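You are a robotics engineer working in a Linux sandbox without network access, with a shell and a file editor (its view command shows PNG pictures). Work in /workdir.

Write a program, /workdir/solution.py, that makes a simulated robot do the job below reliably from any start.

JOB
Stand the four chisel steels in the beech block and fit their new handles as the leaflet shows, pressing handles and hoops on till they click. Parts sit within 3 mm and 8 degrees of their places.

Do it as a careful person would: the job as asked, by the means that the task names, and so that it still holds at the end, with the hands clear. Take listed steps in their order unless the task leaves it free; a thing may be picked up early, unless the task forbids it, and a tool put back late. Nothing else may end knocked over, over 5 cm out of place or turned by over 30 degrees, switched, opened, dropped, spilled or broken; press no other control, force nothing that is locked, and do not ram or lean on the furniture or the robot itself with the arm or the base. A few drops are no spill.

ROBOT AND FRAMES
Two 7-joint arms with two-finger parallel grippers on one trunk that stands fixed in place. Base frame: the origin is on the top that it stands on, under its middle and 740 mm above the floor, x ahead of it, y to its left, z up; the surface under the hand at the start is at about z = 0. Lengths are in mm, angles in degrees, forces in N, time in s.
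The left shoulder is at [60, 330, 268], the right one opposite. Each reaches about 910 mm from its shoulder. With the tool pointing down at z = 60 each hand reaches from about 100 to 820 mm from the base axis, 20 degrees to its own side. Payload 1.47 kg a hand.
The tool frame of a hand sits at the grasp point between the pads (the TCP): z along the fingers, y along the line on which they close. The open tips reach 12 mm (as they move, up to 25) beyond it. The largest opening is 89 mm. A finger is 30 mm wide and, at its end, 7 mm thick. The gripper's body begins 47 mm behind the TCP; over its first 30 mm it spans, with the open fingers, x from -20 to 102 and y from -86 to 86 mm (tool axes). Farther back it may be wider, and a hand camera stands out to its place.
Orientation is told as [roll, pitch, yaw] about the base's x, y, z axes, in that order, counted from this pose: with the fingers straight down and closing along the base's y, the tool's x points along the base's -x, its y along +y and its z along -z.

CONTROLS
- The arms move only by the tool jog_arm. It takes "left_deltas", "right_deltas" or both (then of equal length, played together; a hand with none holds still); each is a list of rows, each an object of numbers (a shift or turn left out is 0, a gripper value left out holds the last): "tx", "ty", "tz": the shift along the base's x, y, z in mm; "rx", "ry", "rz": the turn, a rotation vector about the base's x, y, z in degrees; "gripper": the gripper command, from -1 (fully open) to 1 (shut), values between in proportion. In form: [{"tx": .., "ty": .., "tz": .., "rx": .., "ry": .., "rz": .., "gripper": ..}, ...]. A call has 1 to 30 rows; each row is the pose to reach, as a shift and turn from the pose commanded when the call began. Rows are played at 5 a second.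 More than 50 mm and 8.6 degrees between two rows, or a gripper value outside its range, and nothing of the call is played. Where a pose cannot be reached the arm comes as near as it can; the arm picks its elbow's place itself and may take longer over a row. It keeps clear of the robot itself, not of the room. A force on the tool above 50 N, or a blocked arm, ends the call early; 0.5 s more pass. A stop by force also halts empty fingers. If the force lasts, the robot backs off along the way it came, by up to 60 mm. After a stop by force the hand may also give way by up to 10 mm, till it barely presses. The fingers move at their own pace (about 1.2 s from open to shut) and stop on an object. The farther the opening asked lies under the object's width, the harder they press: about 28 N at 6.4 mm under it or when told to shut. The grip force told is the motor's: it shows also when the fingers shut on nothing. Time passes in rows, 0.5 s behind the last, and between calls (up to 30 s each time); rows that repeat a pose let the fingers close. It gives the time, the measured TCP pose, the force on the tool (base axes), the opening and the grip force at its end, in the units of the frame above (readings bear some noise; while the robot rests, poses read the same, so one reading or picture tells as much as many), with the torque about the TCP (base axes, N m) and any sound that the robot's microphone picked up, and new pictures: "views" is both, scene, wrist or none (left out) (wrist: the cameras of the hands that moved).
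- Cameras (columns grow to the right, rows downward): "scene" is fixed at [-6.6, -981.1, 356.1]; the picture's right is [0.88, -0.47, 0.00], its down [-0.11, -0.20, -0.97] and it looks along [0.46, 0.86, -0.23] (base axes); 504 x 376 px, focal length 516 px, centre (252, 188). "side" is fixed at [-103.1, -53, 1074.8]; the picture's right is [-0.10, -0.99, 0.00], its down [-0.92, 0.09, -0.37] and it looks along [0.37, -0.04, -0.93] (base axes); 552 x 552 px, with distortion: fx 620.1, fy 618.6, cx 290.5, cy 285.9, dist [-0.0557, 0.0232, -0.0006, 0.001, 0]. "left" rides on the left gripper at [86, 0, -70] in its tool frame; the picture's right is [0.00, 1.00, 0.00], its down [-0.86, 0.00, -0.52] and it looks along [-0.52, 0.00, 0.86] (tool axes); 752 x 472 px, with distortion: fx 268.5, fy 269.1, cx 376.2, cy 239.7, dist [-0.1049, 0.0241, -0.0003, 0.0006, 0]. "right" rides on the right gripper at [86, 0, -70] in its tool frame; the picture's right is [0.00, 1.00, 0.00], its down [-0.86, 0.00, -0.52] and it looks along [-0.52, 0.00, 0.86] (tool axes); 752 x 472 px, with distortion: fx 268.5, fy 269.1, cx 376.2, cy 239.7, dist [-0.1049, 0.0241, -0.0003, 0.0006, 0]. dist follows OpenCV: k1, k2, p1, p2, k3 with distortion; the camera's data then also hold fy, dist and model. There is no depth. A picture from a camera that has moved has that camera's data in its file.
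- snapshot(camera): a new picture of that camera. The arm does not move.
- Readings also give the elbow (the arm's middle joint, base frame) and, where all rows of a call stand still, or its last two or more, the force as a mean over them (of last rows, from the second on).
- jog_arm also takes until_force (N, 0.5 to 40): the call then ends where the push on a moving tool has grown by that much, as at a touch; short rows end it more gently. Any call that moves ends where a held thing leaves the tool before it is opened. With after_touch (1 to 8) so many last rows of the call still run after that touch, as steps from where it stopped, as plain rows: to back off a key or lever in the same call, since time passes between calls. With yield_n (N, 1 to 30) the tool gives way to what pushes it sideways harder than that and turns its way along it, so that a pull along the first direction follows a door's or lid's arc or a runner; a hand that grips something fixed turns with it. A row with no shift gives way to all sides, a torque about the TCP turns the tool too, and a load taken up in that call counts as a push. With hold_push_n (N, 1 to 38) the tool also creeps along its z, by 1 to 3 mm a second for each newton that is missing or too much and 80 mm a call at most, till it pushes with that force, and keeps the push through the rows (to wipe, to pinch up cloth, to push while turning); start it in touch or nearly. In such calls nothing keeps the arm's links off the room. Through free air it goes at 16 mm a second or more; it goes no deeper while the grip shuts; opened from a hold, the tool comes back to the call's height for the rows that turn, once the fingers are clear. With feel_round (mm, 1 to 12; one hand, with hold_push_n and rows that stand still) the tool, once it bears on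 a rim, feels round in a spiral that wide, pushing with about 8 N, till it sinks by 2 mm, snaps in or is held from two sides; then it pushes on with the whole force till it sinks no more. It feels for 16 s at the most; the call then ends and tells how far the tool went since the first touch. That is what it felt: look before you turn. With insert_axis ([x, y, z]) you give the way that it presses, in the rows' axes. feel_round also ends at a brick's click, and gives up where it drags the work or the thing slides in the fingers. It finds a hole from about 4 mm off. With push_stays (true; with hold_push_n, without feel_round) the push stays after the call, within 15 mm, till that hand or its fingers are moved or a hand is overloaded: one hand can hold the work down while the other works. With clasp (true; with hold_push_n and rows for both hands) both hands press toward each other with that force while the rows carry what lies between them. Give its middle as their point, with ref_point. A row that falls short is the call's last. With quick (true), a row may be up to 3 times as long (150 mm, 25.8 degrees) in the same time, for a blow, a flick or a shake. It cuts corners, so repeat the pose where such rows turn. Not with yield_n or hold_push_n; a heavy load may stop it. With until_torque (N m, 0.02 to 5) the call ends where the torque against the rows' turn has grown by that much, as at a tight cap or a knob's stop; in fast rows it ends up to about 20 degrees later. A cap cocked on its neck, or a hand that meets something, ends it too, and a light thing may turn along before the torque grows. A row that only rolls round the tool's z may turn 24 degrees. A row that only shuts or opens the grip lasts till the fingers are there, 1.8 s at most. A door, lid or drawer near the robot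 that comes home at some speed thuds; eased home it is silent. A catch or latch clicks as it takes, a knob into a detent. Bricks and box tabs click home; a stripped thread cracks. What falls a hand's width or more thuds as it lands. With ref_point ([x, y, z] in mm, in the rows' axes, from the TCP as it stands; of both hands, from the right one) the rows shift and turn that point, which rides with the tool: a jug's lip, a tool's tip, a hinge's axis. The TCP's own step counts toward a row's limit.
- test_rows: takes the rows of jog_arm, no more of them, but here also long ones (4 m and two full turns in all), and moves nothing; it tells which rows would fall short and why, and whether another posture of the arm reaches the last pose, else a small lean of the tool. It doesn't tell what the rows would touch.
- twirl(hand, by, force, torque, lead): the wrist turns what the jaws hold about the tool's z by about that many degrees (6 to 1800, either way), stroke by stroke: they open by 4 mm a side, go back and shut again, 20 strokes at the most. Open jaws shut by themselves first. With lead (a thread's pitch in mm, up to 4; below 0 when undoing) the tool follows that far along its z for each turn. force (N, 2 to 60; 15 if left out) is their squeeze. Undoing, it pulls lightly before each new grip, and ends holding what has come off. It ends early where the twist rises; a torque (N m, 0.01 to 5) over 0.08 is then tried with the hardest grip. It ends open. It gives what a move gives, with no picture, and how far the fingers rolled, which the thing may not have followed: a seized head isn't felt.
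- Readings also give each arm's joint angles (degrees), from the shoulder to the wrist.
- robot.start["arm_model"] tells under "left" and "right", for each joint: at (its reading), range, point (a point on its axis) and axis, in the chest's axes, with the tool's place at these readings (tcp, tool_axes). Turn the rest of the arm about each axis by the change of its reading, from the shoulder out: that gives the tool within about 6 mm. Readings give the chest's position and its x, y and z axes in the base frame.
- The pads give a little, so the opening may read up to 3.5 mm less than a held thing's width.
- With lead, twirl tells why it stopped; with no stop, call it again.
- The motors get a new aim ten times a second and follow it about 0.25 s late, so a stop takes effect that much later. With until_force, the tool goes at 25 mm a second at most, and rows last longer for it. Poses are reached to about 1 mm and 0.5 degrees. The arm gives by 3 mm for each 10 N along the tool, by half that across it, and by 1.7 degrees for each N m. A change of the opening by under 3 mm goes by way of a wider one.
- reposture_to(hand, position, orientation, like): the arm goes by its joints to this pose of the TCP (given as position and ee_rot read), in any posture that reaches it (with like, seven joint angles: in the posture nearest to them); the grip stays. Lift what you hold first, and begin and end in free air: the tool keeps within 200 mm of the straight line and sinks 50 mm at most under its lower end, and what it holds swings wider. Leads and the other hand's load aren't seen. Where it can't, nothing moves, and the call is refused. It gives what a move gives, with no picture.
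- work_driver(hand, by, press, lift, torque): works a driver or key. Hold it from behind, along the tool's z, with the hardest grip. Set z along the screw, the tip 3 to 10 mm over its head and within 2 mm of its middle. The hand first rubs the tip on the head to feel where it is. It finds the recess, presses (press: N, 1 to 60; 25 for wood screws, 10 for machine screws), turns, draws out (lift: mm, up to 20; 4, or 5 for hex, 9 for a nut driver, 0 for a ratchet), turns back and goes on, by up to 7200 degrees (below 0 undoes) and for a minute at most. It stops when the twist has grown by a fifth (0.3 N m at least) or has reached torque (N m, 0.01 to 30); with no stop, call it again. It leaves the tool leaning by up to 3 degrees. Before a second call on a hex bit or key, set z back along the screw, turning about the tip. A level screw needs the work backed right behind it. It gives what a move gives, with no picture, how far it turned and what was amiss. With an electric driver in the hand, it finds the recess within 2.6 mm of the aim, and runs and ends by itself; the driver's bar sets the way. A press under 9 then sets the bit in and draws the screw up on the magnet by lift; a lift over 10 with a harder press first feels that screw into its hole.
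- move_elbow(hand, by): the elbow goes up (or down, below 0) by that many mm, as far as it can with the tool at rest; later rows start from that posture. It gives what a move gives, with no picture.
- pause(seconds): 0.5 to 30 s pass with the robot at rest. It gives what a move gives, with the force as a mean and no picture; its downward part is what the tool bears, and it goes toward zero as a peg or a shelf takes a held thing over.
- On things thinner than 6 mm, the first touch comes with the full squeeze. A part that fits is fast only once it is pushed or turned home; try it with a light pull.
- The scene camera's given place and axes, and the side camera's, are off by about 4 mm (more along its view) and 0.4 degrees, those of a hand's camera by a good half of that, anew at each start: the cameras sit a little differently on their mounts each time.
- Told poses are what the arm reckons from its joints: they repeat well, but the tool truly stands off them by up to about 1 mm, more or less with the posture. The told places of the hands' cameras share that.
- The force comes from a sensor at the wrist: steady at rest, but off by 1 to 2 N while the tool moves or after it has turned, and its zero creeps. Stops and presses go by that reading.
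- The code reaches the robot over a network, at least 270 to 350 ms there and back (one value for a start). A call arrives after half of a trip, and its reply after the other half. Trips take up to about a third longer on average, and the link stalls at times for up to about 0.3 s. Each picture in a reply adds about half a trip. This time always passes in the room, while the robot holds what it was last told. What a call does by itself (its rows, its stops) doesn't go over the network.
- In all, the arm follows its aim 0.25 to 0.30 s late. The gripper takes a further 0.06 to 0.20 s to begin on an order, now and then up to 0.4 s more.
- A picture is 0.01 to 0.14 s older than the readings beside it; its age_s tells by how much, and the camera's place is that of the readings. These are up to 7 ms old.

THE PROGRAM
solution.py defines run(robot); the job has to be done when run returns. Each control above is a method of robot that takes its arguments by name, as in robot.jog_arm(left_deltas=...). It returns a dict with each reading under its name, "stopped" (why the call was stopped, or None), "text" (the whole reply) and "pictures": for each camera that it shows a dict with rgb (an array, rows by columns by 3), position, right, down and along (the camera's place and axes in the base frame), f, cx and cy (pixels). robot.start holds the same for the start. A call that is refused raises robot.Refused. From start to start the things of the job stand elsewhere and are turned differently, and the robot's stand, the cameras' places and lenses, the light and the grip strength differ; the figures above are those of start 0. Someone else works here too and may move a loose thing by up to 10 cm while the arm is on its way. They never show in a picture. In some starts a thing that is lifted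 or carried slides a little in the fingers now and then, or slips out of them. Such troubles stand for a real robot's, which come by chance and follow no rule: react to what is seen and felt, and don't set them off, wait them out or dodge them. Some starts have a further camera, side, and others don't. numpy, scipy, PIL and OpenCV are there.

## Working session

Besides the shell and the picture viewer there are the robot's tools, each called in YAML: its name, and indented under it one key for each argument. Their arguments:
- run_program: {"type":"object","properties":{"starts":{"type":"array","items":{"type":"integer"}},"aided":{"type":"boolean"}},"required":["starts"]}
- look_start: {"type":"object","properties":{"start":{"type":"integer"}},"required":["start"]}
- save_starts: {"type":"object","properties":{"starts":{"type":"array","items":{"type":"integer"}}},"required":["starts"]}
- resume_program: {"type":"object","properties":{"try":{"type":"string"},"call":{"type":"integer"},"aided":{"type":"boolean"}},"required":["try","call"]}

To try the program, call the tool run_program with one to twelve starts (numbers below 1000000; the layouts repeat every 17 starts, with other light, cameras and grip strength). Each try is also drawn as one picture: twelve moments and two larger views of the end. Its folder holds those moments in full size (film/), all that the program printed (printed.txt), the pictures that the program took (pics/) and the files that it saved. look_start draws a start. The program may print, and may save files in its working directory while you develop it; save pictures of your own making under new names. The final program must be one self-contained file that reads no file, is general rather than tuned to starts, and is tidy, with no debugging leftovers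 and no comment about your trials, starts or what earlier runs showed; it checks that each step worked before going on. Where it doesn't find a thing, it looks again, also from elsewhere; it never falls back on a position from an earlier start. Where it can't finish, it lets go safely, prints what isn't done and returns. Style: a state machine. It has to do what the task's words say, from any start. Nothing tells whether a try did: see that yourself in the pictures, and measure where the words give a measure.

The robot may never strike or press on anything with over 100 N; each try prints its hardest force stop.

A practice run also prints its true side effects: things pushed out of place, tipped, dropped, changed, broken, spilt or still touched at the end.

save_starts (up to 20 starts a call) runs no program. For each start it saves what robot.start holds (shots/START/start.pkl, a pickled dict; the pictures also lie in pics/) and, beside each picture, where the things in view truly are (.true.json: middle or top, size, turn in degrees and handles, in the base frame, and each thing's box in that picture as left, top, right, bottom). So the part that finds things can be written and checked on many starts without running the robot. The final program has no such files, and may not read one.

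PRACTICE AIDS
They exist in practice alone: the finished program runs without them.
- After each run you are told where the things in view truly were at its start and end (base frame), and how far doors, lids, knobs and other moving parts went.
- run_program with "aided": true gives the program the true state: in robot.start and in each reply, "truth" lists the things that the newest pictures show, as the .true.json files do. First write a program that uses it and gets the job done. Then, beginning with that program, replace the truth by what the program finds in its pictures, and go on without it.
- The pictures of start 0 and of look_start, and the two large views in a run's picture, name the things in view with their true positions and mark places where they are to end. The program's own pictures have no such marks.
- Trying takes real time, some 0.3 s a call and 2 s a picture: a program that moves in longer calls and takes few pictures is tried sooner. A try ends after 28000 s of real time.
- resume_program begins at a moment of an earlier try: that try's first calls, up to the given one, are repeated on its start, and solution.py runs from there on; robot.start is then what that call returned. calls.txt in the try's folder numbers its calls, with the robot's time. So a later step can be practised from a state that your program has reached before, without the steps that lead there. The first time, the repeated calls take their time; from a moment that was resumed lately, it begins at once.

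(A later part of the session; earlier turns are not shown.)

```bash
cd /workdir; cat src/i_job.py
```

```text
# ---------------------------------------------------------------- the job

# x, y, yaw and pitch of the left hand for a look over the bench; the right one's are their mirror images.
SURVEY = [(400, 130, 0, 0), (240, 240, 0, 15), (360, 480, 75, 0), (200, 480, 120, 15),
          (240, 160, 105, 0), (480, 120, 180, 0), (480, 320, 180, 0)]
BENCH_AREA = np.array([[0, 576], [-576, 576]])
OPEN, HOVER, LIFT, OVERSHOOT, SWUNG = 89, 22, 48, 10, 12
BESIDE_HOOP, HOOP_OPENING, LEANING, PLUMB, EXAMINATIONS = 268, 52, 4.5, 2.3, 10
RETRIES = 2
CONVINCED = 0.05  # by how much one way round must fit a part's pictures better than the other

# Shifts across and along the row, and rolls, that are tried in turn while a part misses its seat.
AIM_OFFSETS = [(0, 0, 0), (0, 0, 0), (0, 1, 0), (0, -1, 0), (0, 0, 10), (0, 0, -10), (1.5, 0, 0), (-1.5, 0, 0)]


def strayed(before, after, kind):
    """How far either end of a part is from where it was; a ring's axis counts as if it were longer."""
    ends = (kind.height / 2 + np.array([[-1], [1]]) * max(kind.height / 2, 20)) * UP
    return length(placed(before, ends) - placed(after, ends)).max()


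class Job:
    """The state machine.  Each state is a method that gives the next one; a Setback leads to recover."""

    def __init__(self, robot):
        self.mover, self.bench = Mover(robot), Bench()
        self.planner = Planner(self.bench, self.mover.arms)
        self.arm, self.views = self.mover.arms[0], []
        self.part = self.size = self.move = self.held = self.lost_at = self.setback = None
        self.surveys = self.vain_surveys = self.misses = self.setbacks = self.clicks = 0
        self.in_doubt, self.patience = True, 50
        self.opening, self.plumb = OPEN, set()
        self.examined, self.last_side, self.past = [0] * 4, [0] * 4, [0.9] * 4

    def run(self):
        state = self.choose
        while state:
            try:
                state = state()
            except Setback as setback:
                print(f"{state.__name__}: {setback}")
                self.setback, self.patience = setback, self.patience - 1
                state = self.recover if self.patience > -10 else None
        undone = [f"{kind.name} in slot {size + 1}" for size, stack in enumerate(self.bench.stacks)
                  for kind in build(size)[len(stack):]]
        undone = undone or [f"chisel {size + 1} was not seen to stand plumb" for size in {0, 1, 2, 3} - self.plumb]
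        print("Not done: " + ", ".join(undone) if undone else "All four chisels are fitted.")

    def choose(self):
        """Count what sits on its seat as fitted, and pick the next part of the leaflet's current step."""
        bench = self.bench
        if bench.block is None:
            return self.survey if self.surveys < 4 else self.finish
        for size in range(4):
            part = bench.occupant(size)
            if part and self.is_seated(part, size):
                bench.fasten(part, size)
                self.clicks = self.mover.clicks
        step = min(map(len, bench.stacks))
        if self.patience <= 0:
            return self.finish
        if step == 4:
            self.size = min((size for size in range(4) if size not in self.plumb and self.examined[size] < EXAMINATIONS),
                            key=self.examined.__getitem__, default=None)
            return self.finish if self.size is None else self.examine
        tasks = [(part, size) for size in range(4) for part in bench.loose() if len(bench.stacks[size]) == step
                 and part.kind is bench.wanted(size) and part.size in (None, size)]
        if self.in_doubt or bench.missing() and self.vain_surveys < (1 if tasks else 4):
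            return self.survey
        if not tasks:
            return self.finish
        occupants = [bench.occupant(size) for size in range(4)]
        self.part, self.size = min(tasks, key=lambda task: (
            occupants[task[1]] not in (None, task[0]), task[0].failures, task[0] is not occupants[task[1]],
            task[0] is not self.part, task[0].upright == (task[0].kind is HANDLE)))
        return self.locate

    def is_seated(self, part, size):
        """Whether a part stands on a chisel's seat and, if it is one that clicks, has just clicked."""
        if part.kind is not self.bench.wanted(size) or part.kind.clicks and not self.has_clicked():
            return False
        offset = origin(part.pose) - origin(self.bench.seat(size))
        return part.upright and abs(offset[2]) < 3 and length(offset) < 9

    def has_clicked(self):
        return self.mover.clicks > self.clicks

    # ---- finding things

    def survey(self):
        """Look over the whole bench, each time from somewhat different places."""
        bench, self.views = self.bench, []
        first, relief = bench.block is None, bench.hazards()
        dx, dy, _ = rotated(turn(z=137 * self.surveys), np.array([45.0, 0, 0])) * (self.surveys > 0)
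        self.surveys += 1
        for self.arm, (x, y, yaw, pitch) in itertools.product(self.mover.arms, SURVEY):
            side = self.arm.side
            goal = (shift(x + dx, side * (y + dy), 230) @ turn(z=side * (yaw + abs(dx))) @ turn(y=pitch)
                    @ POINTING_DOWN)
            goal = clear_above(goal[None], relief)
            if np.isfinite(reach_cost(self.arm, goal, relief))[0]:
                with contextlib.suppress(OutOfReach):
                    self.views.append(self.mover.travel(self.arm, goal[0], relief, OPEN, look=True))
        if (first or not bench.is_in_place(self.views)) and not bench.find_block(self.views):
            raise Setback("the block was not found")
        bench.review(self.views, BENCH_AREA, aloft=not first)
        if first:
            bench.calibrate(self.views, [part for part in bench.parts if part.upright and part.score > SURE
                                         and not part.kind.is_steel], 4)
        self.vain_surveys += bool(bench.missing()) and not first
        self.in_doubt, self.lost_at, self.views = False, None, []
        return self.choose

    def look(self, points, face=None):
        """Take a picture of some points from another side than so far; of a face that looks some way, a close one."""
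        self.arm = self.planner.nearest_arm(points.mean(0))
        for _ in range(3):
            goal = self.planner.viewpoint(points, self.arm, self.views, face)
            with contextlib.suppress(OutOfReach):
                return self.views.append(self.mover.travel(self.arm, goal, self.bench.hazards(), OPEN, look=True))
        raise OutOfReach("no viewpoint is within reach")

    def lose(self, part, place):
        """Forget where a part is; gives the state that looks for it."""
        print(f"a {part.kind.name} is not where it was")
        if part in self.bench.parts:
            self.bench.parts.remove(part)
        self.lost_at, self.vain_surveys = place, 0
        self.patience -= 1
        return self.search_nearby

    def search_nearby(self):
        """Look round the place where a part went missing."""
        centre, self.views = np.clip(self.lost_at[:2], *(BENCH_AREA + [[100, 0], [0, 0]]).T), []
        for offset in rotated(turn(z=[20, 110, 200, 290]), np.array([70.0, 0, 0])):
            spot = np.clip(centre + offset[:2], *(BENCH_AREA + [[130, 0], [0, 0]]).T)
            self.look(np.c_[spot + grid(*[(-30, 0, 30)] * 2), np.full(9, 25)])
        if not self.bench.is_in_place(self.views):
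            raise Setback("the block or the board has moved")
        self.bench.review(self.views, centre[:, None] + (-120, 120), aloft=True)
        return self.choose

    def locate(self):
        """Look at the part, and at any neighbour that doesn't show where it should."""
        part, bench, self.views = self.part, self.bench, []
        self.look(part.points)
        if not bench.confirm(part, self.views):
            self.look(part.points)
            if not bench.confirm(part, self.views):
                return self.lose(part, part.middle)
        for other in bench.loose():
            if other is not part and length(other.middle - part.middle) < 160 and not bench.shows(other, self.views):
                self.look(other.points)
                if not bench.confirm(other, self.views[-1:]):
                    return self.lose(other, other.middle)
        return self.inspect if part.kind.is_ring or not part.upright else self.approach

    def inspect(self):
        """Look closely at how the part lies, and which way round it is."""
        part, bench = self.part, self.bench
        for face in part.open_ends() if part.kind.is_ring else [None]:
            self.look(part.points, face)
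        if not bench.confirm(part, self.views):
            return self.lose(part, part.middle)
        if part.kind.is_steel:
            bench.fit(part, self.views, bench.relief([part]), part.pose @ turn(z=(-50, -25, 25, 50)))
            return self.approach
        bench.orient(part, self.views)
        return self.inspect if part.conviction < CONVINCED and len(self.views) < 5 else self.approach

    # ---- taking a part

    def approach(self):
        """Plan the move, bring the open fingers over the part, and look once more."""
        self.move = move = self.planner.next_move(self.part, self.size, self.arm)
        if not move:
            raise Setback(f"no way found to take a {self.part.kind.name}")
        part, before, self.arm, self.opening = move.part, move.part.pose, move.arm, move.opening
        tips = placed(move.pick, hand_points(round(move.opening))[0])[:, 2].min()
        self.mover.grip(self.arm, move.opening)
        view = self.mover.travel(self.arm, raised(move.pick, part.points[:, 2].max() + 14 - tips),
                                 self.bench.hazards(), look=True)
        if not (self.bench.confirm if part.upright else self.bench.shows)(part, [view]):
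            self.rise()
            return self.lose(part, part.middle)
        if strayed(before, part.pose, part.kind) > 3:
            self.patience -= 1
            self.rise()
            return self.approach if self.patience > 0 else self.choose
        pick = shift(*(origin(part.pose) - origin(before)) * (1, 1, 0)) @ move.pick
        self.move = move._replace(pick=pick)
        self.mover.rehearse(self.arm, np.concatenate([between(self.arm.tool, pick, 12),
                                                      between(pick, raised(pick, LIFT), 12)]))
        return self.take

    def take(self):
        """Go down round the part, shut the fingers and lift it; for a grasp close to the ground, feel for that."""
        move, arm = self.move, self.arm
        room = -self.bench.fixed.overlap(placed(move.pick, hand_points(round(move.width))[0]), 0)
        growth = max(0, fingertip(move.width) - fingertip(move.opening))
        beyond = (room + growth + 2.5) * (room < TIP_CLEARANCE - 0.1)
        self.mover.slide(arm, raised(move.pick, origin(arm.tool)[2] - origin(move.pick)[2]))
        if self.mover.press(arm, raised(move.pick, -beyond), 4) < beyond + 3:
            if beyond:
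                self.mover.slide(arm, raised(arm.tool, growth + FELT_CLEARANCE))
            self.mover.grip(arm, 0)
        if not self.is_holding():
            arm.shunned.append(move.pick)
            raise Setback(f"the fingers did not get hold of the {move.part.kind.name}")
        self.bench.parts.remove(move.part)
        self.hold(inverse(move.grasp))
        self.misses, self.setbacks, self.clicks, self.lost_at = 0, 0, self.mover.clicks, None
        self.mover.slide(arm, raised(arm.tool, LIFT), step=12)
        return self.carry

    def is_holding(self):
        return -min(4, self.move.width / 2) < self.arm.width - self.move.width < 2.5

    def hold(self, pose):
        """Note how the part sits in the tool's frame; None when the hand is empty."""
        self.held = pose
        self.arm.load = np.zeros((0, 3)) if pose is None else placed(pose, self.move.part.kind.points)

    def rise(self):
        """Draw the hand straight up, clear of everything."""
        self.mover.slide(self.arm, clear_above(self.arm.tool[None], self.bench.hazards())[0], step=15)

    # ---- placing it

    def carry(self):
        """Bring the part over its goal, a lying steel so high that it may swing down, and look at it there."""
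        move, kind = self.move, self.move.part.kind
        height = kind.height if kind.is_steel and lean(move.goal) > 45 else kind.entry + HOVER
        over = raised(move.goal, height) @ move.grasp
        self.views = [self.mover.travel(self.arm, over, self.bench.relief(), look=True)]
        self.mover.rehearse(self.arm, between(over, move.goal @ move.grasp))
        return self.align if move.fits else self.set_down

    def choose_goal(self, may_fit=True):
        """Choose anew where and how the part in the hand is to go."""
        planner = Planner(self.bench, self.mover.arms, self.move)
        self.move = planner.another_goal(self.size, may_fit and self.move.part is self.part)
        return self.carry

    def measure_held(self, view):
        """See how the part sits between the pads; gives by how much it has swung, or None if it doesn't show."""
        kind, gripped = self.move.part.kind, inverse(self.move.grasp)
        if not self.is_holding():
            raise Setback(f"the {kind.name} has left the fingers")
        axis = gripped[:3, 2]
        along = (fingertip(self.move.width) - 8) * axis[2] - origin(gripped) @ axis
        pivot = (view.tool @ shift(*origin(gripped) + np.clip(along, 0, kind.height) * axis)
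                 @ turn(y=np.degrees(np.arctan2(axis[0], axis[2]))))
        pose, score = find_held(kind, view, view.tool @ gripped, pivot)
        if score < LIKELY - 0.05:
            return None
        self.hold(inverse(view.tool) @ pose)
        view.mask(placed(pose, kind.points[::3]))
        if strayed(self.held, gripped, kind) > 4:
            self.move = self.move._replace(grasp=inverse(self.held))
        return lean(inverse(gripped) @ self.held)

    def over_seat(self, height):
        """The tool's pose with the held part in line with its seat, at some height over it."""
        across, along, roll = AIM_OFFSETS[self.misses % len(AIM_OFFSETS)]
        seat = self.bench.seat(self.size) @ shift(across, along, height) @ turn(z=roll)
        if self.part.kind.is_steel:
            return seat @ turn(z=180 * (self.move.goal[:3, 0] @ seat[:3, 0] < 0)) @ inverse(self.held)
        return aligned(self.arm.tool @ self.held, seat) @ inverse(self.held)

    def align(self):
        """Measure the part and its seat in one picture, and line them up."""
        kind = self.part.kind
        sight = self.bench.sight_slot if kind.is_steel else self.bench.sight_chisel
        for _ in range(3):
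            swing = self.measure_held(self.views[-1])
            if swing is None or swing > SWUNG:
                raise Setback(f"the {kind.name} doesn't sit in the fingers as it should")
            if not sight(self.views[-1], self.size):
                raise Setback(f"slot {self.size + 1} doesn't show as it should")
            over = self.over_seat(kind.entry + HOVER)
            if strayed(over @ self.held, self.arm.tool @ self.held, kind) < 4:
                break
            self.views = [self.mover.slide(self.arm, over, look=True)]
        return self.insert

    def insert(self):
        """Lower the part onto its seat; press a handle or a hoop until it clicks."""
        kind, arm = self.part.kind, self.arm
        self.mover.slide(arm, self.over_seat(kind.entry + 8), step=8)
        goal = self.over_seat(-OVERSHOOT)
        for force in (3, 8, 14):
            left = self.mover.press(arm, goal, force) - OVERSHOOT
            if not self.is_holding():
                raise Setback(f"the {kind.name} has left the fingers")
            if self.has_clicked() if kind.clicks else 1 - OVERSHOOT < left < 5:
                return self.release
            if left > kind.entry - 3:
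                break
        print(f"the {kind.name} stopped {left:.0f} mm short of its seat")
        self.misses += 1
        if kind.clicks and left < 3:
            self.part.doubt(self.size)
            raise Setback(f"the {kind.name} won't click")
        if self.misses == len(AIM_OFFSETS):
            self.setbacks += RETRIES
            raise Setback(f"the {kind.name} won't go on")
        self.mover.slide(arm, self.over_seat(kind.entry + HOVER), step=5)
        if not kind.is_steel:
            arm.shunned.append(arm.tool)
        return self.choose_goal

    def set_down(self):
        """Lower the part onto a free spot."""
        swing = self.measure_held(self.views[-1])
        move, arm, kind = self.move, self.arm, self.move.part.kind
        if swing and swing > SWUNG:
            if kind.is_steel and lean(move.goal) > 45:
                return self.lay_over
            raise Setback(f"the {kind.name} has swung in the fingers")
        goal = aligned(arm.tool @ self.held, move.goal) @ inverse(self.held)
        goal = raised(goal, max(-2, self.bench.fixed.overlap(placed(goal, hand_points(round(move.width))[0]), 0) + 0.5))
        if swing is not None:
            self.mover.slide(arm, raised(goal, kind.entry), step=12)
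        self.mover.press(arm, goal, 3)
        return self.release

    def lay_over(self):
        """Stand a steel that has swung down on its cutting edge, and lower its tang so that it swings back."""
        arm, goal, hanging = self.arm, self.move.goal, self.arm.tool @ self.held
        pinch = placed(inverse(self.held), (fingertip(self.move.width) - 8) * UP[None]) * UP
        standing = shift(*origin(goal) - origin(hanging)) @ hanging
        steels = between(standing, aligned(standing, goal), angle=4)
        tools = shift(*(placed(steels, pinch) - placed(hanging, pinch))[:, 0].T) @ arm.tool
        self.mover.slide(arm, raised(tools[0], 25), step=12)
        self.mover.jog(arm, np.concatenate([tools, tools[-1:]]), until_force=6, views="none")
        return self.release

    def let_go(self):
        """Lower the part where it is until it touches something."""
        self.move = self.move._replace(goal=self.arm.tool @ self.held, fits=False)
        for _ in range(6):
            if self.mover.press(self.arm, raised(self.arm.tool, -60), 3) > 3:
                break
        return self.release

    def release(self):
        """Open the fingers and draw them back; a part that hasn't clicked is then looked at."""
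        move, part, bench = self.move, self.move.part, self.bench
        part.pose = aligned(self.arm.tool @ self.held, bench.seat(self.size) if move.fits else move.goal)
        self.hold(None)
        bench.parts.append(part)
        part.parkings += not move.fits
        self.patience -= not move.fits
        self.mover.grip(self.arm, move.opening)
        if move.fits and not part.kind.clicks:
            return self.check
        self.rise()
        return self.choose

    def check(self):
        """Make sure, with the hand drawn back, that a steel or a ferrule has stayed on its seat."""
        part, bench = self.part, self.bench
        view = self.mover.slide(self.arm, clear_above(self.arm.tool[None], bench.relief())[0], look=True, step=15)
        pivot, hidden = bench.slot(self.size), bench.relief(bench.stacks[self.size] + [part]).hides
        starts = [nudged(pivot, [0, 0, 0, 0, along, 0]) @ part.pose for along in (0, -2, 2)]
        part.pose, score = best_fit(part.kind.shape, starts, [view], pivot, [1, 1, 1.5, 1, 1, 2], hidden, 4)
        return self.choose if score > LIKELY and self.is_seated(part, self.size) else self.lose(part, part.middle)

    # ---- standing the chisels plumb

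    def examine(self):
        """Look down on a finished chisel, with the fingers across the row, and see whether it stands plumb."""
        bench, size, self.opening = self.bench, self.size, HOOP_OPENING
        self.examined[size] += 1
        self.arm, tool = self.planner.across_row(size, BESIDE_HOOP + 32, self.arm)
        view = self.mover.travel(self.arm, tool, bench.relief(), self.opening, look=True)
        if not (bench.sight_slot(view, size) and bench.sight_chisel(view, size)):
            self.arm.shunned.append(tool)
            raise Setback(f"chisel {size + 1} doesn't show as it should")
        if abs(bench.tipping(size)) < PLUMB:
            self.plumb.add(size)
        return self.choose if size in self.plumb or self.examined[size] >= EXAMINATIONS else self.nudge

    def nudge(self):
        """Lean a chisel over with one finger, and ease it back just past upright with the other.

        Its foot then lies at the wall of the slot that it leans on, which is where it leans least.
        It is eased farther if it has fallen back before, and less far if it went too far.
        """
        arm, size, slot = self.arm, self.size, self.bench.slot(self.size)
        side, over, beside = np.sign(self.bench.tipping(size)), arm.tool, raised(arm.tool, -32)
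        self.past[size] += 0.6 * side * self.last_side[size]
        self.last_side[size] = side
        self.plumb.clear()
        if self.mover.press(arm, beside, 4) > 3:
            raise Setback(f"the fingers did not get round hoop {size + 1}")
        gap, off_centre = arm.width / 2 - HOOP.radius, (inverse(slot) @ beside)[0, 3]
        for way in (side * (gap + LEANING), -side * (gap + self.past[size])):
            self.mover.slide(arm, shift(*(way - off_centre) * slot[:3, 0]) @ beside, step=0.9)
        self.mover.follow(arm, np.array([beside, raised(beside, 16), over]))
        return self.examine

    # ---- when something goes wrong

    def recover(self):
        """Get the hand clear, and go on from what is then known."""
        move, arm, is_reach = self.move, self.arm, isinstance(self.setback, OutOfReach)
        if self.held is not None and self.is_holding():
            return self.try_again
        dropped, place = self.held is not None, origin(arm.tool)
        self.hold(None)
        if arm.width < self.opening - 2:
            self.mover.grip(arm, self.opening)
        self.rise()
        if dropped:
            return self.lose(move.part, place)
        if self.part:
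            self.part.failures += 1
        if is_reach:
            return self.choose
        self.in_doubt |= self.lost_at is not None or not self.part
        self.lost_at = place
        return self.choose if self.in_doubt else self.search_nearby

    def try_again(self):
        """Try the part in the hand again, from other sides; then put it down and look over the bench."""
        move, arm = self.move, self.arm
        self.setbacks += 1
        if move.fits and move.part.kind.clicks and self.has_clicked():
            return self.release
        if self.setbacks > RETRIES + 3:
            return self.let_go
        if not move.part.kind.is_steel:
            arm.shunned.append(move.goal @ move.grasp)
        self.mover.slide(arm, raised(arm.tool, move.part.kind.entry), step=5)
        if self.setbacks > RETRIES:
            self.in_doubt = True
            move.part.failures += 1
        return self.choose_goal(may_fit=self.setbacks <= RETRIES)

    def finish(self):
        """Leave the hands clear."""
        for self.arm in self.mover.arms:
            self.mover.park(self.arm, self.bench.hazards())


def run(robot):
    Job(robot).run()
```

```bash
cd /workdir; cat src/c_dims.py src/d_view.py
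```

```text
BOARD_TOP, BLOCK_TOP, SLOT_FOOT, RACK_TOP, RACK_FOOT = 12.0, 70.0, 28.0, 54.0, 16.0
BLADE_WIDTHS = (10, 16, 22, 30)
SLOT_Y = (117, 39, -39, -117)
RACK_SLOTS = ((135, 235), (55, 315), (135, 315), (55, 235))


def slot(y, width):
    return box((-3, 3), (y - width / 2 - 0.6, y + width / 2 + 0.6), (BLOCK_TOP - 1.1, BLOCK_TOP - 1), 3)


BLOCK = Shape(box((-32, 32), (-148, 148), (18, BLOCK_TOP), 8), box((-47.5, 47.5), (-157.5, 157.5), (12, 18), 12),
              *map(slot, SLOT_Y, BLADE_WIDTHS))
BOARD = Shape(box((-120, 180), (-390, 390), (0, BOARD_TOP), 14),
              box((41, 69), (205, 345), (BOARD_TOP, RACK_TOP), 8),
              box((121, 149), (205, 345), (BOARD_TOP, RACK_TOP), 8))
LEAFLET = Shape(box((0, 1), (-210, 210), (0, 297), 14), box((0, 1), (-200, -62), (42, 82), 6))  # and its darkest figure

HANDLE_BODY = Turned([(0, 0), (9.4, 0), (9.4, 14.4), (11.9, 14.4), (13.9, 23.5), (12.7, 32), (14.4, 46),
                      (15.3, 57), (15.8, 68), (15.3, 85), (13.6, 100), (11.2, 100), (11.2, 112),
                      (9.8, 114.5), (0, 114.5)], {1: 1, 3: 0.5, 10: 1, 11: 1, 13: 1}, 4)
HOOP_BODY = Turned([(12.8, 0), (13.8, 0), (13.8, 10), (12.7, 12.6), (11.5, 12.6), (11.5, 1.5)],
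                   {0: 1, 1: 1, 3: 1, 4: 1}, 3.5)
FERRULE_BODY = Turned([(3.9, 0), (11.5, 0), (11.5, 16), (10, 16), (10, 1.5), (3.9, 1.5)],
                      {1: 1, 2: 1, 3: 1, 4: 0.4, 5: 1}, 3)
SHANK = Turned([(0, 104), (4.5, 104), (9.4, 108.7), (9.4, 112), (3.3, 112), (3.3, 141.5), (1.3, 144),
                (0, 144)], {2: 0.7, 3: 1, 5: 0.5, 6: 2}, 3)


def blade(width):
    side = np.array([(2.5, 4.5, 104), (2.5, width / 2, 91), (2.5, width / 2, 8), (0.3, width / 2, 0)])
    face = np.vstack([side, side[::-1] * (1, -1, 1)])
    return Faceted(face * (-1, 1, 1), face, 4, creases=0.3)


def circle(radius, height):
    return placed(turn(z=np.arange(0, 360, 15)), np.array([[radius, 0, height]]))[:, 0]


FERRULE_MARKS = [(circle(10.7, 16), circle(8.5, 16), (0, 0, 1)), (circle(5.4, 0), circle(2.4, 0), (0, 0, -1))]


class Kind:
    """A sort of part: its shape, how it rests, where it is held and where it belongs.

    lying: its lean when it lies on a level surface.
    warmth: the range in which the log of its red over its blue lies.
    holds: (from height, to height, width, whether round) of the stretches that the pads may bear on.
    seat: the height of its foot over the steel's foot when it is fitted.
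    entry: how far above its seat it first meets what it goes on or in.
    marks: what tells which way round it is, if its outline doesn't: points on either side of an edge,
        and the way that the face with that edge looks.
    """

    def __init__(self, name, shape, lying, warmth, holds, seat, entry, size=None, clicks=False, marks=()):
        self.name, self.shape, self.lying, self.warmth = name, shape, lying, warmth
        self.holds, self.seat, self.entry, self.size, self.clicks = holds, seat, entry, size, clicks
        self.marks, self.is_steel = marks, size is not None
        self.points = shape.surface()
        self.height = self.points[:, 2].max()
        self.radius = length(self.points[:, :2]).max()
        self.is_ring = self.height < 20
        if self.is_ring:
            self.level, self.leaning = self.attitudes([0, 40, lying]), self.attitudes([20, 65])
        else:
            self.level = self.attitudes([lying - 7, lying, lying + 7] + [0] * (not self.is_steel))
            self.leaning = self.attitudes(lying + np.r_[-78:-13:8, 14:79:8])

    def has_warmth(self, warmth):
        return (self.warmth[0] < warmth) & (warmth < self.warmth[1])

    def attitudes(self, tilts):
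        """Poses with the middle over the origin and the lowest point at height 0, and points along their undersides."""
        poses, undersides = [], []
        for tilt in tilts:
            pose = turn(y=tilt) @ shift(z=-self.height / 2)
            pose = raised(pose, -placed(pose, self.points)[:, 2].min())
            points = placed(pose, self.points) * (1, 0, 1)
            stations = np.linspace(points[:, 0].min(), points[:, 0].max(), 12)[:, None]
            lowest = (points[:, 2] * np.sin(np.radians(tilt or 90)) + 3 * np.abs(points[:, 0] - stations)).argmin(1)
            spins = turn(z=np.arange(0, 360, 30 if self.is_ring else 7.5) if tilt else [0])
            poses.append(spins @ pose)
            undersides.append(placed(spins, points[lowest]))
        return np.concatenate(poses), np.concatenate(undersides)


STEELS = [Kind(f"{width} mm steel", Shape(blade(width), SHANK), 86, (-9, 0.3),
               [(115, 141, 6.6, True), (55, 90, width, False)], 0, BLOCK_TOP - SLOT_FOOT, size)
          for size, width in enumerate(BLADE_WIDTHS)]
FERRULE = Kind("ferrule", Shape(FERRULE_BODY), 90, (0.2, 9), [(0, 16, 23, True)], 112, 32, marks=FERRULE_MARKS)
HANDLE = Kind("handle", Shape(HANDLE_BODY), 88, (0.03, 9), [(60, 80, 31.6, True)], 114, 30, clicks=True)
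HOOP = Kind("hoop", Shape(HOOP_BODY), 90, (-9, 0.2), [(0, 10, 27.6, True)], 214, 14.5, clicks=True)


def build(size):
    """The kinds of part that make up one chisel, in the leaflet's order."""
    return [STEELS[size], FERRULE, HANDLE, HOOP]


class Part:
    """One loose or fitted part, with its pose as last seen and how well it was seen."""

    def __init__(self, kind, pose, score=0.0):
        self.kind, self.pose, self.score = kind, pose, score
        self.size = kind.size
        self.colour, self.refusals = np.zeros(3), [0] * 4
        self.fitted, self.failures, self.parkings, self.conviction = False, 0, 0, 0.0

    @property
    def middle(self):
        return placed(self.pose, self.kind.height / 2 * UP[None])[0]

    @property
    def points(self):
        return placed(self.pose, self.kind.points)

    @property
    def upright(self):
        return lean(self.pose) < 8

    def meets(self, other):
        """Whether the two would take up the same room."""
        if length(self.middle - other.middle) > (self.kind.height + other.kind.height) / 2 + 15:
            return False
        local = placed(inverse(other.pose), self.points[::5])
        inside = (length(local[:, :2]) < other.kind.radius - 2) & (local[:, 2] > 0) & (local[:, 2] < other.kind.height)
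        return inside.mean() > 0.12 or length(self.middle - other.middle) < 12

    def doubt(self, size):
        """Note that it would not click onto a chisel: it may be upside down, or belong on another."""
        self.conviction -= 0.08
        self.refusals[size] += 1

    def turned_over(self):
        half = self.kind.height / 2
        return self.pose @ shift(z=half) @ turn(y=180) @ shift(z=-half)

    def open_ends(self):
        """The ways in which those of its ends look that can be seen from above."""
        return [normal for normal in (self.pose[:3, 2], -self.pose[:3, 2]) if normal[2] > -0.3]

    def merit(self, views, hidden):
        """How well some pictures bear out that it is this way round."""
        total = 0.0 if self.kind.marks else self.score
        for view, (here, there, normal) in itertools.product(views, self.kind.marks):
            pairs = placed(self.pose, np.array([here, there]))
            sight = view.eye - pairs[0].mean(0)
            facing = rotated(self.pose, np.array(normal)) @ sight / length(sight)
            shown = view.sees(pairs[0]) & ~hidden(pairs[0], view.eye)
            if facing > 0.3 and shown.mean() > 0.5:
                levels = LOG_LEVELS[sample(view.rgb, view.project(pairs[:, shown]))]
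                contrast = np.median(np.abs(levels[0] - levels[1]).mean(1))
                total += facing * (140 / length(sight)) ** 2 * (min(contrast, 0.4) - 0.07)
        return total

    def read_colour(self, views, hidden):
        """Note its median log colour in the pictures that show it."""
        points = self.points[::7]
        levels = [LOG_LEVELS[sample(view.rgb, view.project(points))][view.sees(points) & ~hidden(points, view.eye)]
                  for view in views]
        self.colour = np.median(np.vstack(levels + [np.zeros(3)]), axis=0)

# ---------------------------------------------------------------- pictures

LOG_LEVELS = np.log(np.arange(256) + 25).astype(np.float32)
PLAIN_EDGE = 0.05
VIVID = np.float32(2.5 * np.eye(3) - 0.5)  # makes a change of hue count more than one of brightness
EDGE_BIAS = 0.7  # by how many pixels a whole outline may seem too wide or too narrow


def fingertip(width):
    """How far the fingertips reach beyond the TCP at this opening."""
    return np.sqrt(55 ** 2 - (width / 2 - 9) ** 2) - 29.5


def finger_boxes(width):
    """Boxes (x, y, z spans) round the pad, the knuckle and the link of the finger on the +y side."""
    half, tip = width / 2, fingertip(width)
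    return [((-15, 15), (half, half + 8), (tip - 14, tip)),
            ((-15, 15), (half, half + 12), (tip - 42, tip - 14)),
            ((-16, 16), (half, half + 20), (tip - 52, tip - 42)),
            ((-18, 18), (half, half + 33), (tip - 70, tip - 52)),
            ((-19, 19), (half, max(half + 42, 56)), (-77, min(tip - 62, -42)))]


def sample(image, spots):
    """Bilinear lookup at any array of pixel positions."""
    flat = np.ascontiguousarray(spots, np.float32).reshape(-1, 2)
    padded = np.zeros((len(flat) // 256 + 1, 256, 2), np.float32)
    padded.reshape(-1, 2)[:len(flat)] = flat
    values = cv2.remap(image, padded, None, cv2.INTER_LINEAR)
    return values.reshape((-1,) + image.shape[2:])[:len(flat)].reshape(spots.shape[:-1] + image.shape[2:])


def doubled(normals):
    """Directions as unit vectors at twice their angle, so that opposite ones agree."""
    across, down = normals[..., 0], normals[..., 1]
    return np.stack([across ** 2 - down ** 2, 2 * across * down], -1)


def balanced(normals, weights):
    """Weights that keep an outline's commonest direction from outvoting the others."""
    directions, total = doubled(normals), weights.sum(-1, keepdims=True) + 1e-9
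    common = (weights[..., None] * directions).sum(-2) / total
    weights = weights * (1 - 0.9 * (directions * common[..., None, :]).sum(-1))
    return weights * total / (weights.sum(-1, keepdims=True) + 1e-9)


class View:
    """A wrist picture, with the camera's pose and a mask of what the gripper leaves free."""

    def __init__(self, picture, arm):
        self.rgb, self.arm, self.tool = np.asarray(picture["rgb"], np.uint8), arm, arm.tool
        left, _, right = np.linalg.svd(np.array([picture[key] for key in ("right", "down", "along")]).T)
        self.told = shift(*picture["position"])
        self.told[:3, :3] = left @ right
        self.focal = np.array([picture["f"], picture.get("fy", picture["f"])])
        self.centre = np.array([picture["cx"], picture["cy"]])
        self.distortion = np.array(picture.get("dist", np.zeros(5)))
        self.width = arm.width
        self.mask_gripper()
        self.unexplained = np.ones(self.free.shape, np.uint8)

    @property
    def camera(self):
        return self.told @ self.arm.mount

    @property
    def eye(self):
        return origin(self.camera)

    def project(self, points):
        camera = self.camera
        x, y, depth = camera[:3, :3].T @ points.reshape(-1, 3).T - (origin(camera) @ camera[:3, :3])[:, None]
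        depth = np.maximum(depth, np.sqrt(x * x + y * y) / 2.3 + 1e-6)
        x, y = x / depth, y / depth
        k1, k2, p1, p2, k3 = self.distortion
        r2 = x * x + y * y
        scale = 1 + r2 * (k1 + r2 * (k2 + r2 * k3))
        bent = (x * scale + 2 * p1 * x * y + p2 * (r2 + 2 * x * x),
                y * scale + 2 * p2 * x * y + p1 * (r2 + 2 * y * y))
        pixels = np.array(bent) * self.focal[:, None] + self.centre[:, None]
        return pixels.T.reshape(points.shape[:-1] + (2,))

    def scale(self, point):
        """Pixels to the millimetre at a point."""
        return self.focal[0] / max(length(point - self.eye), 80)

    def sees(self, points):
        return sample(self.free, self.project(points)) > 200

    def mask_gripper(self):
        self.free = np.zeros(self.rgb.shape[:2], np.uint8)
        self.free[3:-3, 3:-3] = 255
        boxes = finger_boxes(self.width) + [((-38, 40), (0, 55), (-62, -50))]
        for spans, side in itertools.product(boxes, (1, -1)):
            self.mask(placed(self.tool, grid(*spans) * (1, side, 1)))

    def mask(self, points):
        """Leave out what lies behind a convex thing."""
        outline = cv2.convexHull(np.round(self.project(points)).astype(np.int32))
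        cv2.fillConvexPoly(self.free, outline, 0)
        cv2.polylines(self.free, [outline], True, 0, 4)

    def edge_field(self, blur):
        """Edge direction (as a doubled angle) times edge strength (0 to 1), spread by some pixels."""
        image = cv2.GaussianBlur(cv2.transform(LOG_LEVELS[self.rgb], VIVID), (0, 0), 0.8)
        du = cv2.Scharr(image, cv2.CV_32F, 1, 0, scale=1 / 32)
        dv = cv2.Scharr(image, cv2.CV_32F, 0, 1, scale=1 / 32)
        tensor = np.dstack([(du * du - dv * dv).mean(2), 2 * (du * dv).mean(2)])
        tensor /= (du * du + dv * dv).mean(2)[..., None] + (0.5 * PLAIN_EDGE) ** 2
        return cv2.GaussianBlur(tensor * ((self.free > 0) & (self.unexplained > 0))[..., None], (0, 0), blur)

    def explain(self, shape, pose, hidden):
        """Keep the edges of a known thing from counting toward any other."""
        points, pixels, normals, weights = (item[0] for item in self.outline(shape, pose[None]))
        half = normals[:, ::-1] * (1, -1) * weights[:, None] / 2
        strokes = np.stack([pixels - half, pixels + half], 1)[(weights > 0) & ~hidden(points, self.eye)]
        cv2.polylines(self.unexplained, list(np.round(strokes).astype(np.int32)), False, 0, 3)

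    def outline(self, shape, poses):
        """Edge points of a shape at several poses: places, pixels, pixel normals, pixel lengths."""
        points, along = shape.edges(placed(inverse(poses), self.eye[None])[:, 0])
        shown = length(along).any(0)
        points, along = placed(poses, points[:, shown]), rotated(poses, along[:, shown])
        pixels = self.project(points)
        along = (self.project(points + 0.1 * along) - pixels) * 10
        weights = length(along)
        normals = along[..., ::-1] * (1, -1) / np.maximum(weights, 1e-9)[..., None]
        return points, pixels, normals, weights * (sample(self.free, pixels) > 200)

    def find_edges(self, pixels, normals, reach):
        """Mean offset along each normal to the edges within reach, and how plain they are."""
        offsets = np.arange(-reach - 2, reach + 2.1, 0.5)
        across = np.array([-1.5, 0, 1.5])[:, None, None, None] * (normals[:, None, ::-1] * (1, -1))
        spots = pixels[:, None] + offsets[:, None] * normals[:, None] + across
        levels = sample(self.rgb, spots).astype(np.float32)
        mean = levels.mean(0)
        slope = (mean[:, 3:] + mean[:, 2:-1] - mean[:, 1:-2] - mean[:, :-3]) / 2
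        skew = (levels[2] - levels[0])[:, 1:-2] / 6 + (levels[2] - levels[0])[:, 2:-1] / 6
        contrast = length(slope @ VIVID) / length(mean[:, 1:-2] + 25)
        plain = contrast ** 2 / (contrast ** 2 + (0.6 * PLAIN_EDGE) ** 2)
        plain *= (length(slope) ** 2 / (length(slope) ** 2 + length(skew) ** 2 + 1e-6)) ** 4
        light = mean ** 2
        steepness = length(light[:, 3:] + light[:, 2:-1] - light[:, 1:-2] - light[:, :-3])
        before, here, after = steepness[:, :-2], steepness[:, 1:-1], steepness[:, 2:]
        peak = (here >= before) & (here > after)
        offsets = offsets[2:-3] + 0.25 + 0.25 * (before - after) / np.minimum(before + after - 2 * here, -1e-6)
        offsets, plain = np.where(peak, offsets, 0), peak * plain[:, 1:-1]
        merit = plain * np.exp(-2 * (offsets / reach) ** 2) + 1e-9
        share = merit / merit.sum(1, keepdims=True)
        return (share * offsets).sum(1), (share * plain).sum(1)

    def measure(self, shape, pose, reach, hidden=None):
        """Compare a shape with the picture.

        Gives the edge points, how their offsets answer to a shift, the offsets, how far these
        can be trusted, how plain the edges are, and the pixel length that each point stands for.
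        """
        points, pixels, normals, weights = (item[0] for item in self.outline(shape, pose[None]))
        keep = weights > 0.2
        if hidden and keep.any():
            keep[keep] = ~hidden(points[keep], self.eye)
        if not keep.any():
            return [np.zeros((0, 3))] * 2 + [np.zeros(0)] * 4
        points, pixels, normals, weights = points[keep], pixels[keep], normals[keep], weights[keep]
        moved = self.project(points[:, None] + 0.1 * np.eye(3)) - pixels[:, None]
        answer = 10 * (moved * normals[:, None]).sum(-1)
        offsets, plain = self.find_edges(pixels, normals, reach)
        unexplained = sample(self.unexplained, pixels + offsets[:, None] * normals)
        plain, weights = plain * unexplained, balanced(normals, weights) * (0.4 + 0.6 * unexplained)
        trust = plain * np.minimum(weights / 4, 2) / (1 + (offsets / (0.4 * reach)) ** 2) ** 2
        return points, answer, offsets, trust, plain, weights


def motion_rows(frame, points, answer):
    """How edge offsets answer to a shift (mm) and a turn (degrees) given in a frame."""
    axes = frame[:3, :3]
    return np.c_[answer @ axes, np.radians(np.cross(points - origin(frame), answer)) @ axes]


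def nudged(frame, motion):
    return frame @ shift(*motion[:3]) @ turn(*motion[3:]) @ inverse(frame)


def refine(shape, pose, views, frame, spread, hidden=None, reach=6.0):
    """Fit a shape to the pictures' edges; gives its pose and a score from 0 to 1.

    spread: how far it may shift along and turn about the axes of frame (standard deviations).
    reach: how far from its outline edges are looked for at first.
    """
    motion, stiffness, fitted = np.zeros(7), np.diag(np.r_[spread, EDGE_BIAS] ** -2.0), pose
    middle = placed(pose, shape.centre)[0]
    for reach in np.geomspace(reach, 1, 12):
        found = [view.measure(shape, fitted, max(2, round(reach * view.scale(middle))), hidden) for view in views]
        points, answer, offsets, trust, plain, weights = (np.concatenate(item) for item in zip(*found))
        outward = np.sign(((points - points.sum(0) / max(len(points), 1)) * answer).sum(1))
        rows = np.c_[motion_rows(frame @ shift(*motion[:3]), points, answer), outward]
        weighted = rows.T * trust
        motion += np.linalg.solve(weighted @ rows + stiffness, weighted @ offsets - stiffness @ motion)
        fitted, motion[6] = nudged(frame, motion[:6]) @ pose, 0
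    return fitted, (weights * plain * np.exp(-(offsets / 1.3) ** 2)).sum() / (weights.sum() + 30)


def best_fit(shape, starts, views, frame, spread, hidden=None, reach=6.0):
    """The best of the fits that begin at several poses."""
    return max((refine(shape, start, views, frame, spread, hidden, reach) for start in starts), key=lambda fit: fit[1])


def match(view, field, shape, poses, offsets, axes=np.eye(3)[:2]):
    """How well a shape fits a picture's edge field at some poses, each moved by offsets along two axes."""
    points, pixels, normals, weights = view.outline(shape, poses)
    slopes = [view.project(points + axis) - pixels for axis in axes]
    terms = np.stack([pixels] + slopes, 1).reshape(len(poses), 3, -1).astype(np.float32)
    wanted = doubled(normals) * balanced(normals, weights)[..., None]
    wanted = np.float32(wanted / (weights.sum(1)[:, None, None] + 20)).reshape(len(poses), -1, 1)
    if not terms.size:
        return np.zeros((len(poses), len(offsets)))
    moves = np.float32(np.c_[np.ones(len(offsets)), offsets])
    return np.array([cv2.remap(field, (moves @ term).reshape(len(offsets), -1, 2), None, cv2.INTER_NEAREST)
                     .reshape(len(offsets), -1) @ direction for term, direction in zip(terms, wanted)])[..., 0]


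def oddness(slips):
    """How uncommon it is that a part has shifted and turned so much between the pads."""
    amounts = np.concatenate([origin(slips), rotation_vector(slips)], -1)
    return np.log1p((amounts / [1.2, 9, 1.5, 9, 2.5, 12]) ** 2 / 2).sum(-1)


def find_held(kind, view, expected, pivot):
    """The likeliest pose of a part that may have slid, swung or rolled between the pads, and its score.

    pivot: a frame between the pads, with z along the part as expected and y along the line on which they close.
    """
    swings, rolls = (range(-45, 46), range(-4, 5)) if kind.is_steel else (range(-25, 26), [0])
    steps = grid(range(-4, 3), swings, rolls)
    slips = shift(z=3 * steps[:, 0]) @ turn(y=2 * steps[:, 1]) @ turn(z=8 * steps[:, 2])
    poses = pivot @ slips @ inverse(pivot) @ expected
    offsets, axes, field = grid(range(-4, 5), (-1, 0, 1)), pivot[:3, [0, 2]].T, view.edge_field(1.5)
    scores = np.vstack([match(view, field, kind.shape, some, offsets, axes) for some in np.array_split(poses, 16)])
    scores -= 0.02 * (oddness(slips)[:, None] + oddness(shift(offsets[:, 0], 0, offsets[:, 1])))
    chosen = []
    for index in np.argsort(-scores.max(1)):
        if len(chosen) < 8 and (np.abs(steps[chosen] - steps[index]).max(1) > 1).all():
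            chosen.append(index)
    starts = [expected, *shift(*(offsets[scores[chosen].argmax(1)] @ axes).T) @ poses[chosen]]
    spread = [1.2, 0.8, 0.6, 1, 1.5, 4 if kind.is_steel else 0.1]
    return max((refine(kind.shape, start, [view], pivot, spread, reach=3) for start in starts),
               key=lambda fit: fit[1] - 0.04 * oddness(inverse(pivot) @ fit[0] @ inverse(expected) @ pivot))


def calibrate(views, shapes, poses, hidden, reach):
    """Fit level things and the cameras' seats to many pictures at once; gives the things' poses."""
    arms = list(dict.fromkeys(view.arm for view in views))
    spread = np.r_[np.tile([30, 30, 0.3, 0.03, 0.03, 5], len(shapes)), np.tile([3, 3, 3, 0.4, 0.4, 0.4], len(arms))]
    motion = np.concatenate([np.zeros(6 * len(shapes))]
                            + [np.r_[origin(arm.mount), rotation_vector(arm.mount)] for arm in arms])
    stiffness, fitted = np.diag(spread ** -2.0), list(poses)
    for reach in np.repeat(np.arange(reach, 1, -1), 2):
        normal, pull = stiffness.copy(), -stiffness @ motion
        for view, (index, shape) in itertools.product(views, enumerate(shapes)):
            points, answer, offsets, trust, _, _ = view.measure(shape, fitted[index], reach, hidden)
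            rows = np.zeros((len(points), len(shapes) + len(arms), 6))
            rows[:, index] = motion_rows(fitted[index], points, answer)
            rows[:, len(shapes) + arms.index(view.arm)] = -motion_rows(view.camera, points, answer)
            rows = rows.reshape(len(points), len(spread))
            weighted = rows.T * trust
            normal += weighted @ rows
            pull += weighted @ offsets
        motion += np.linalg.solve(normal, pull)
        changes = [shift(*step[:3]) @ turn(*step[3:]) for step in motion.reshape(-1, 6)]
        fitted = [pose @ change for pose, change in zip(poses, changes)]
        for arm, change in zip(arms, changes[len(shapes):]):
            arm.mount = change
    for view in views:
        view.mask_gripper()
    return fitted
```

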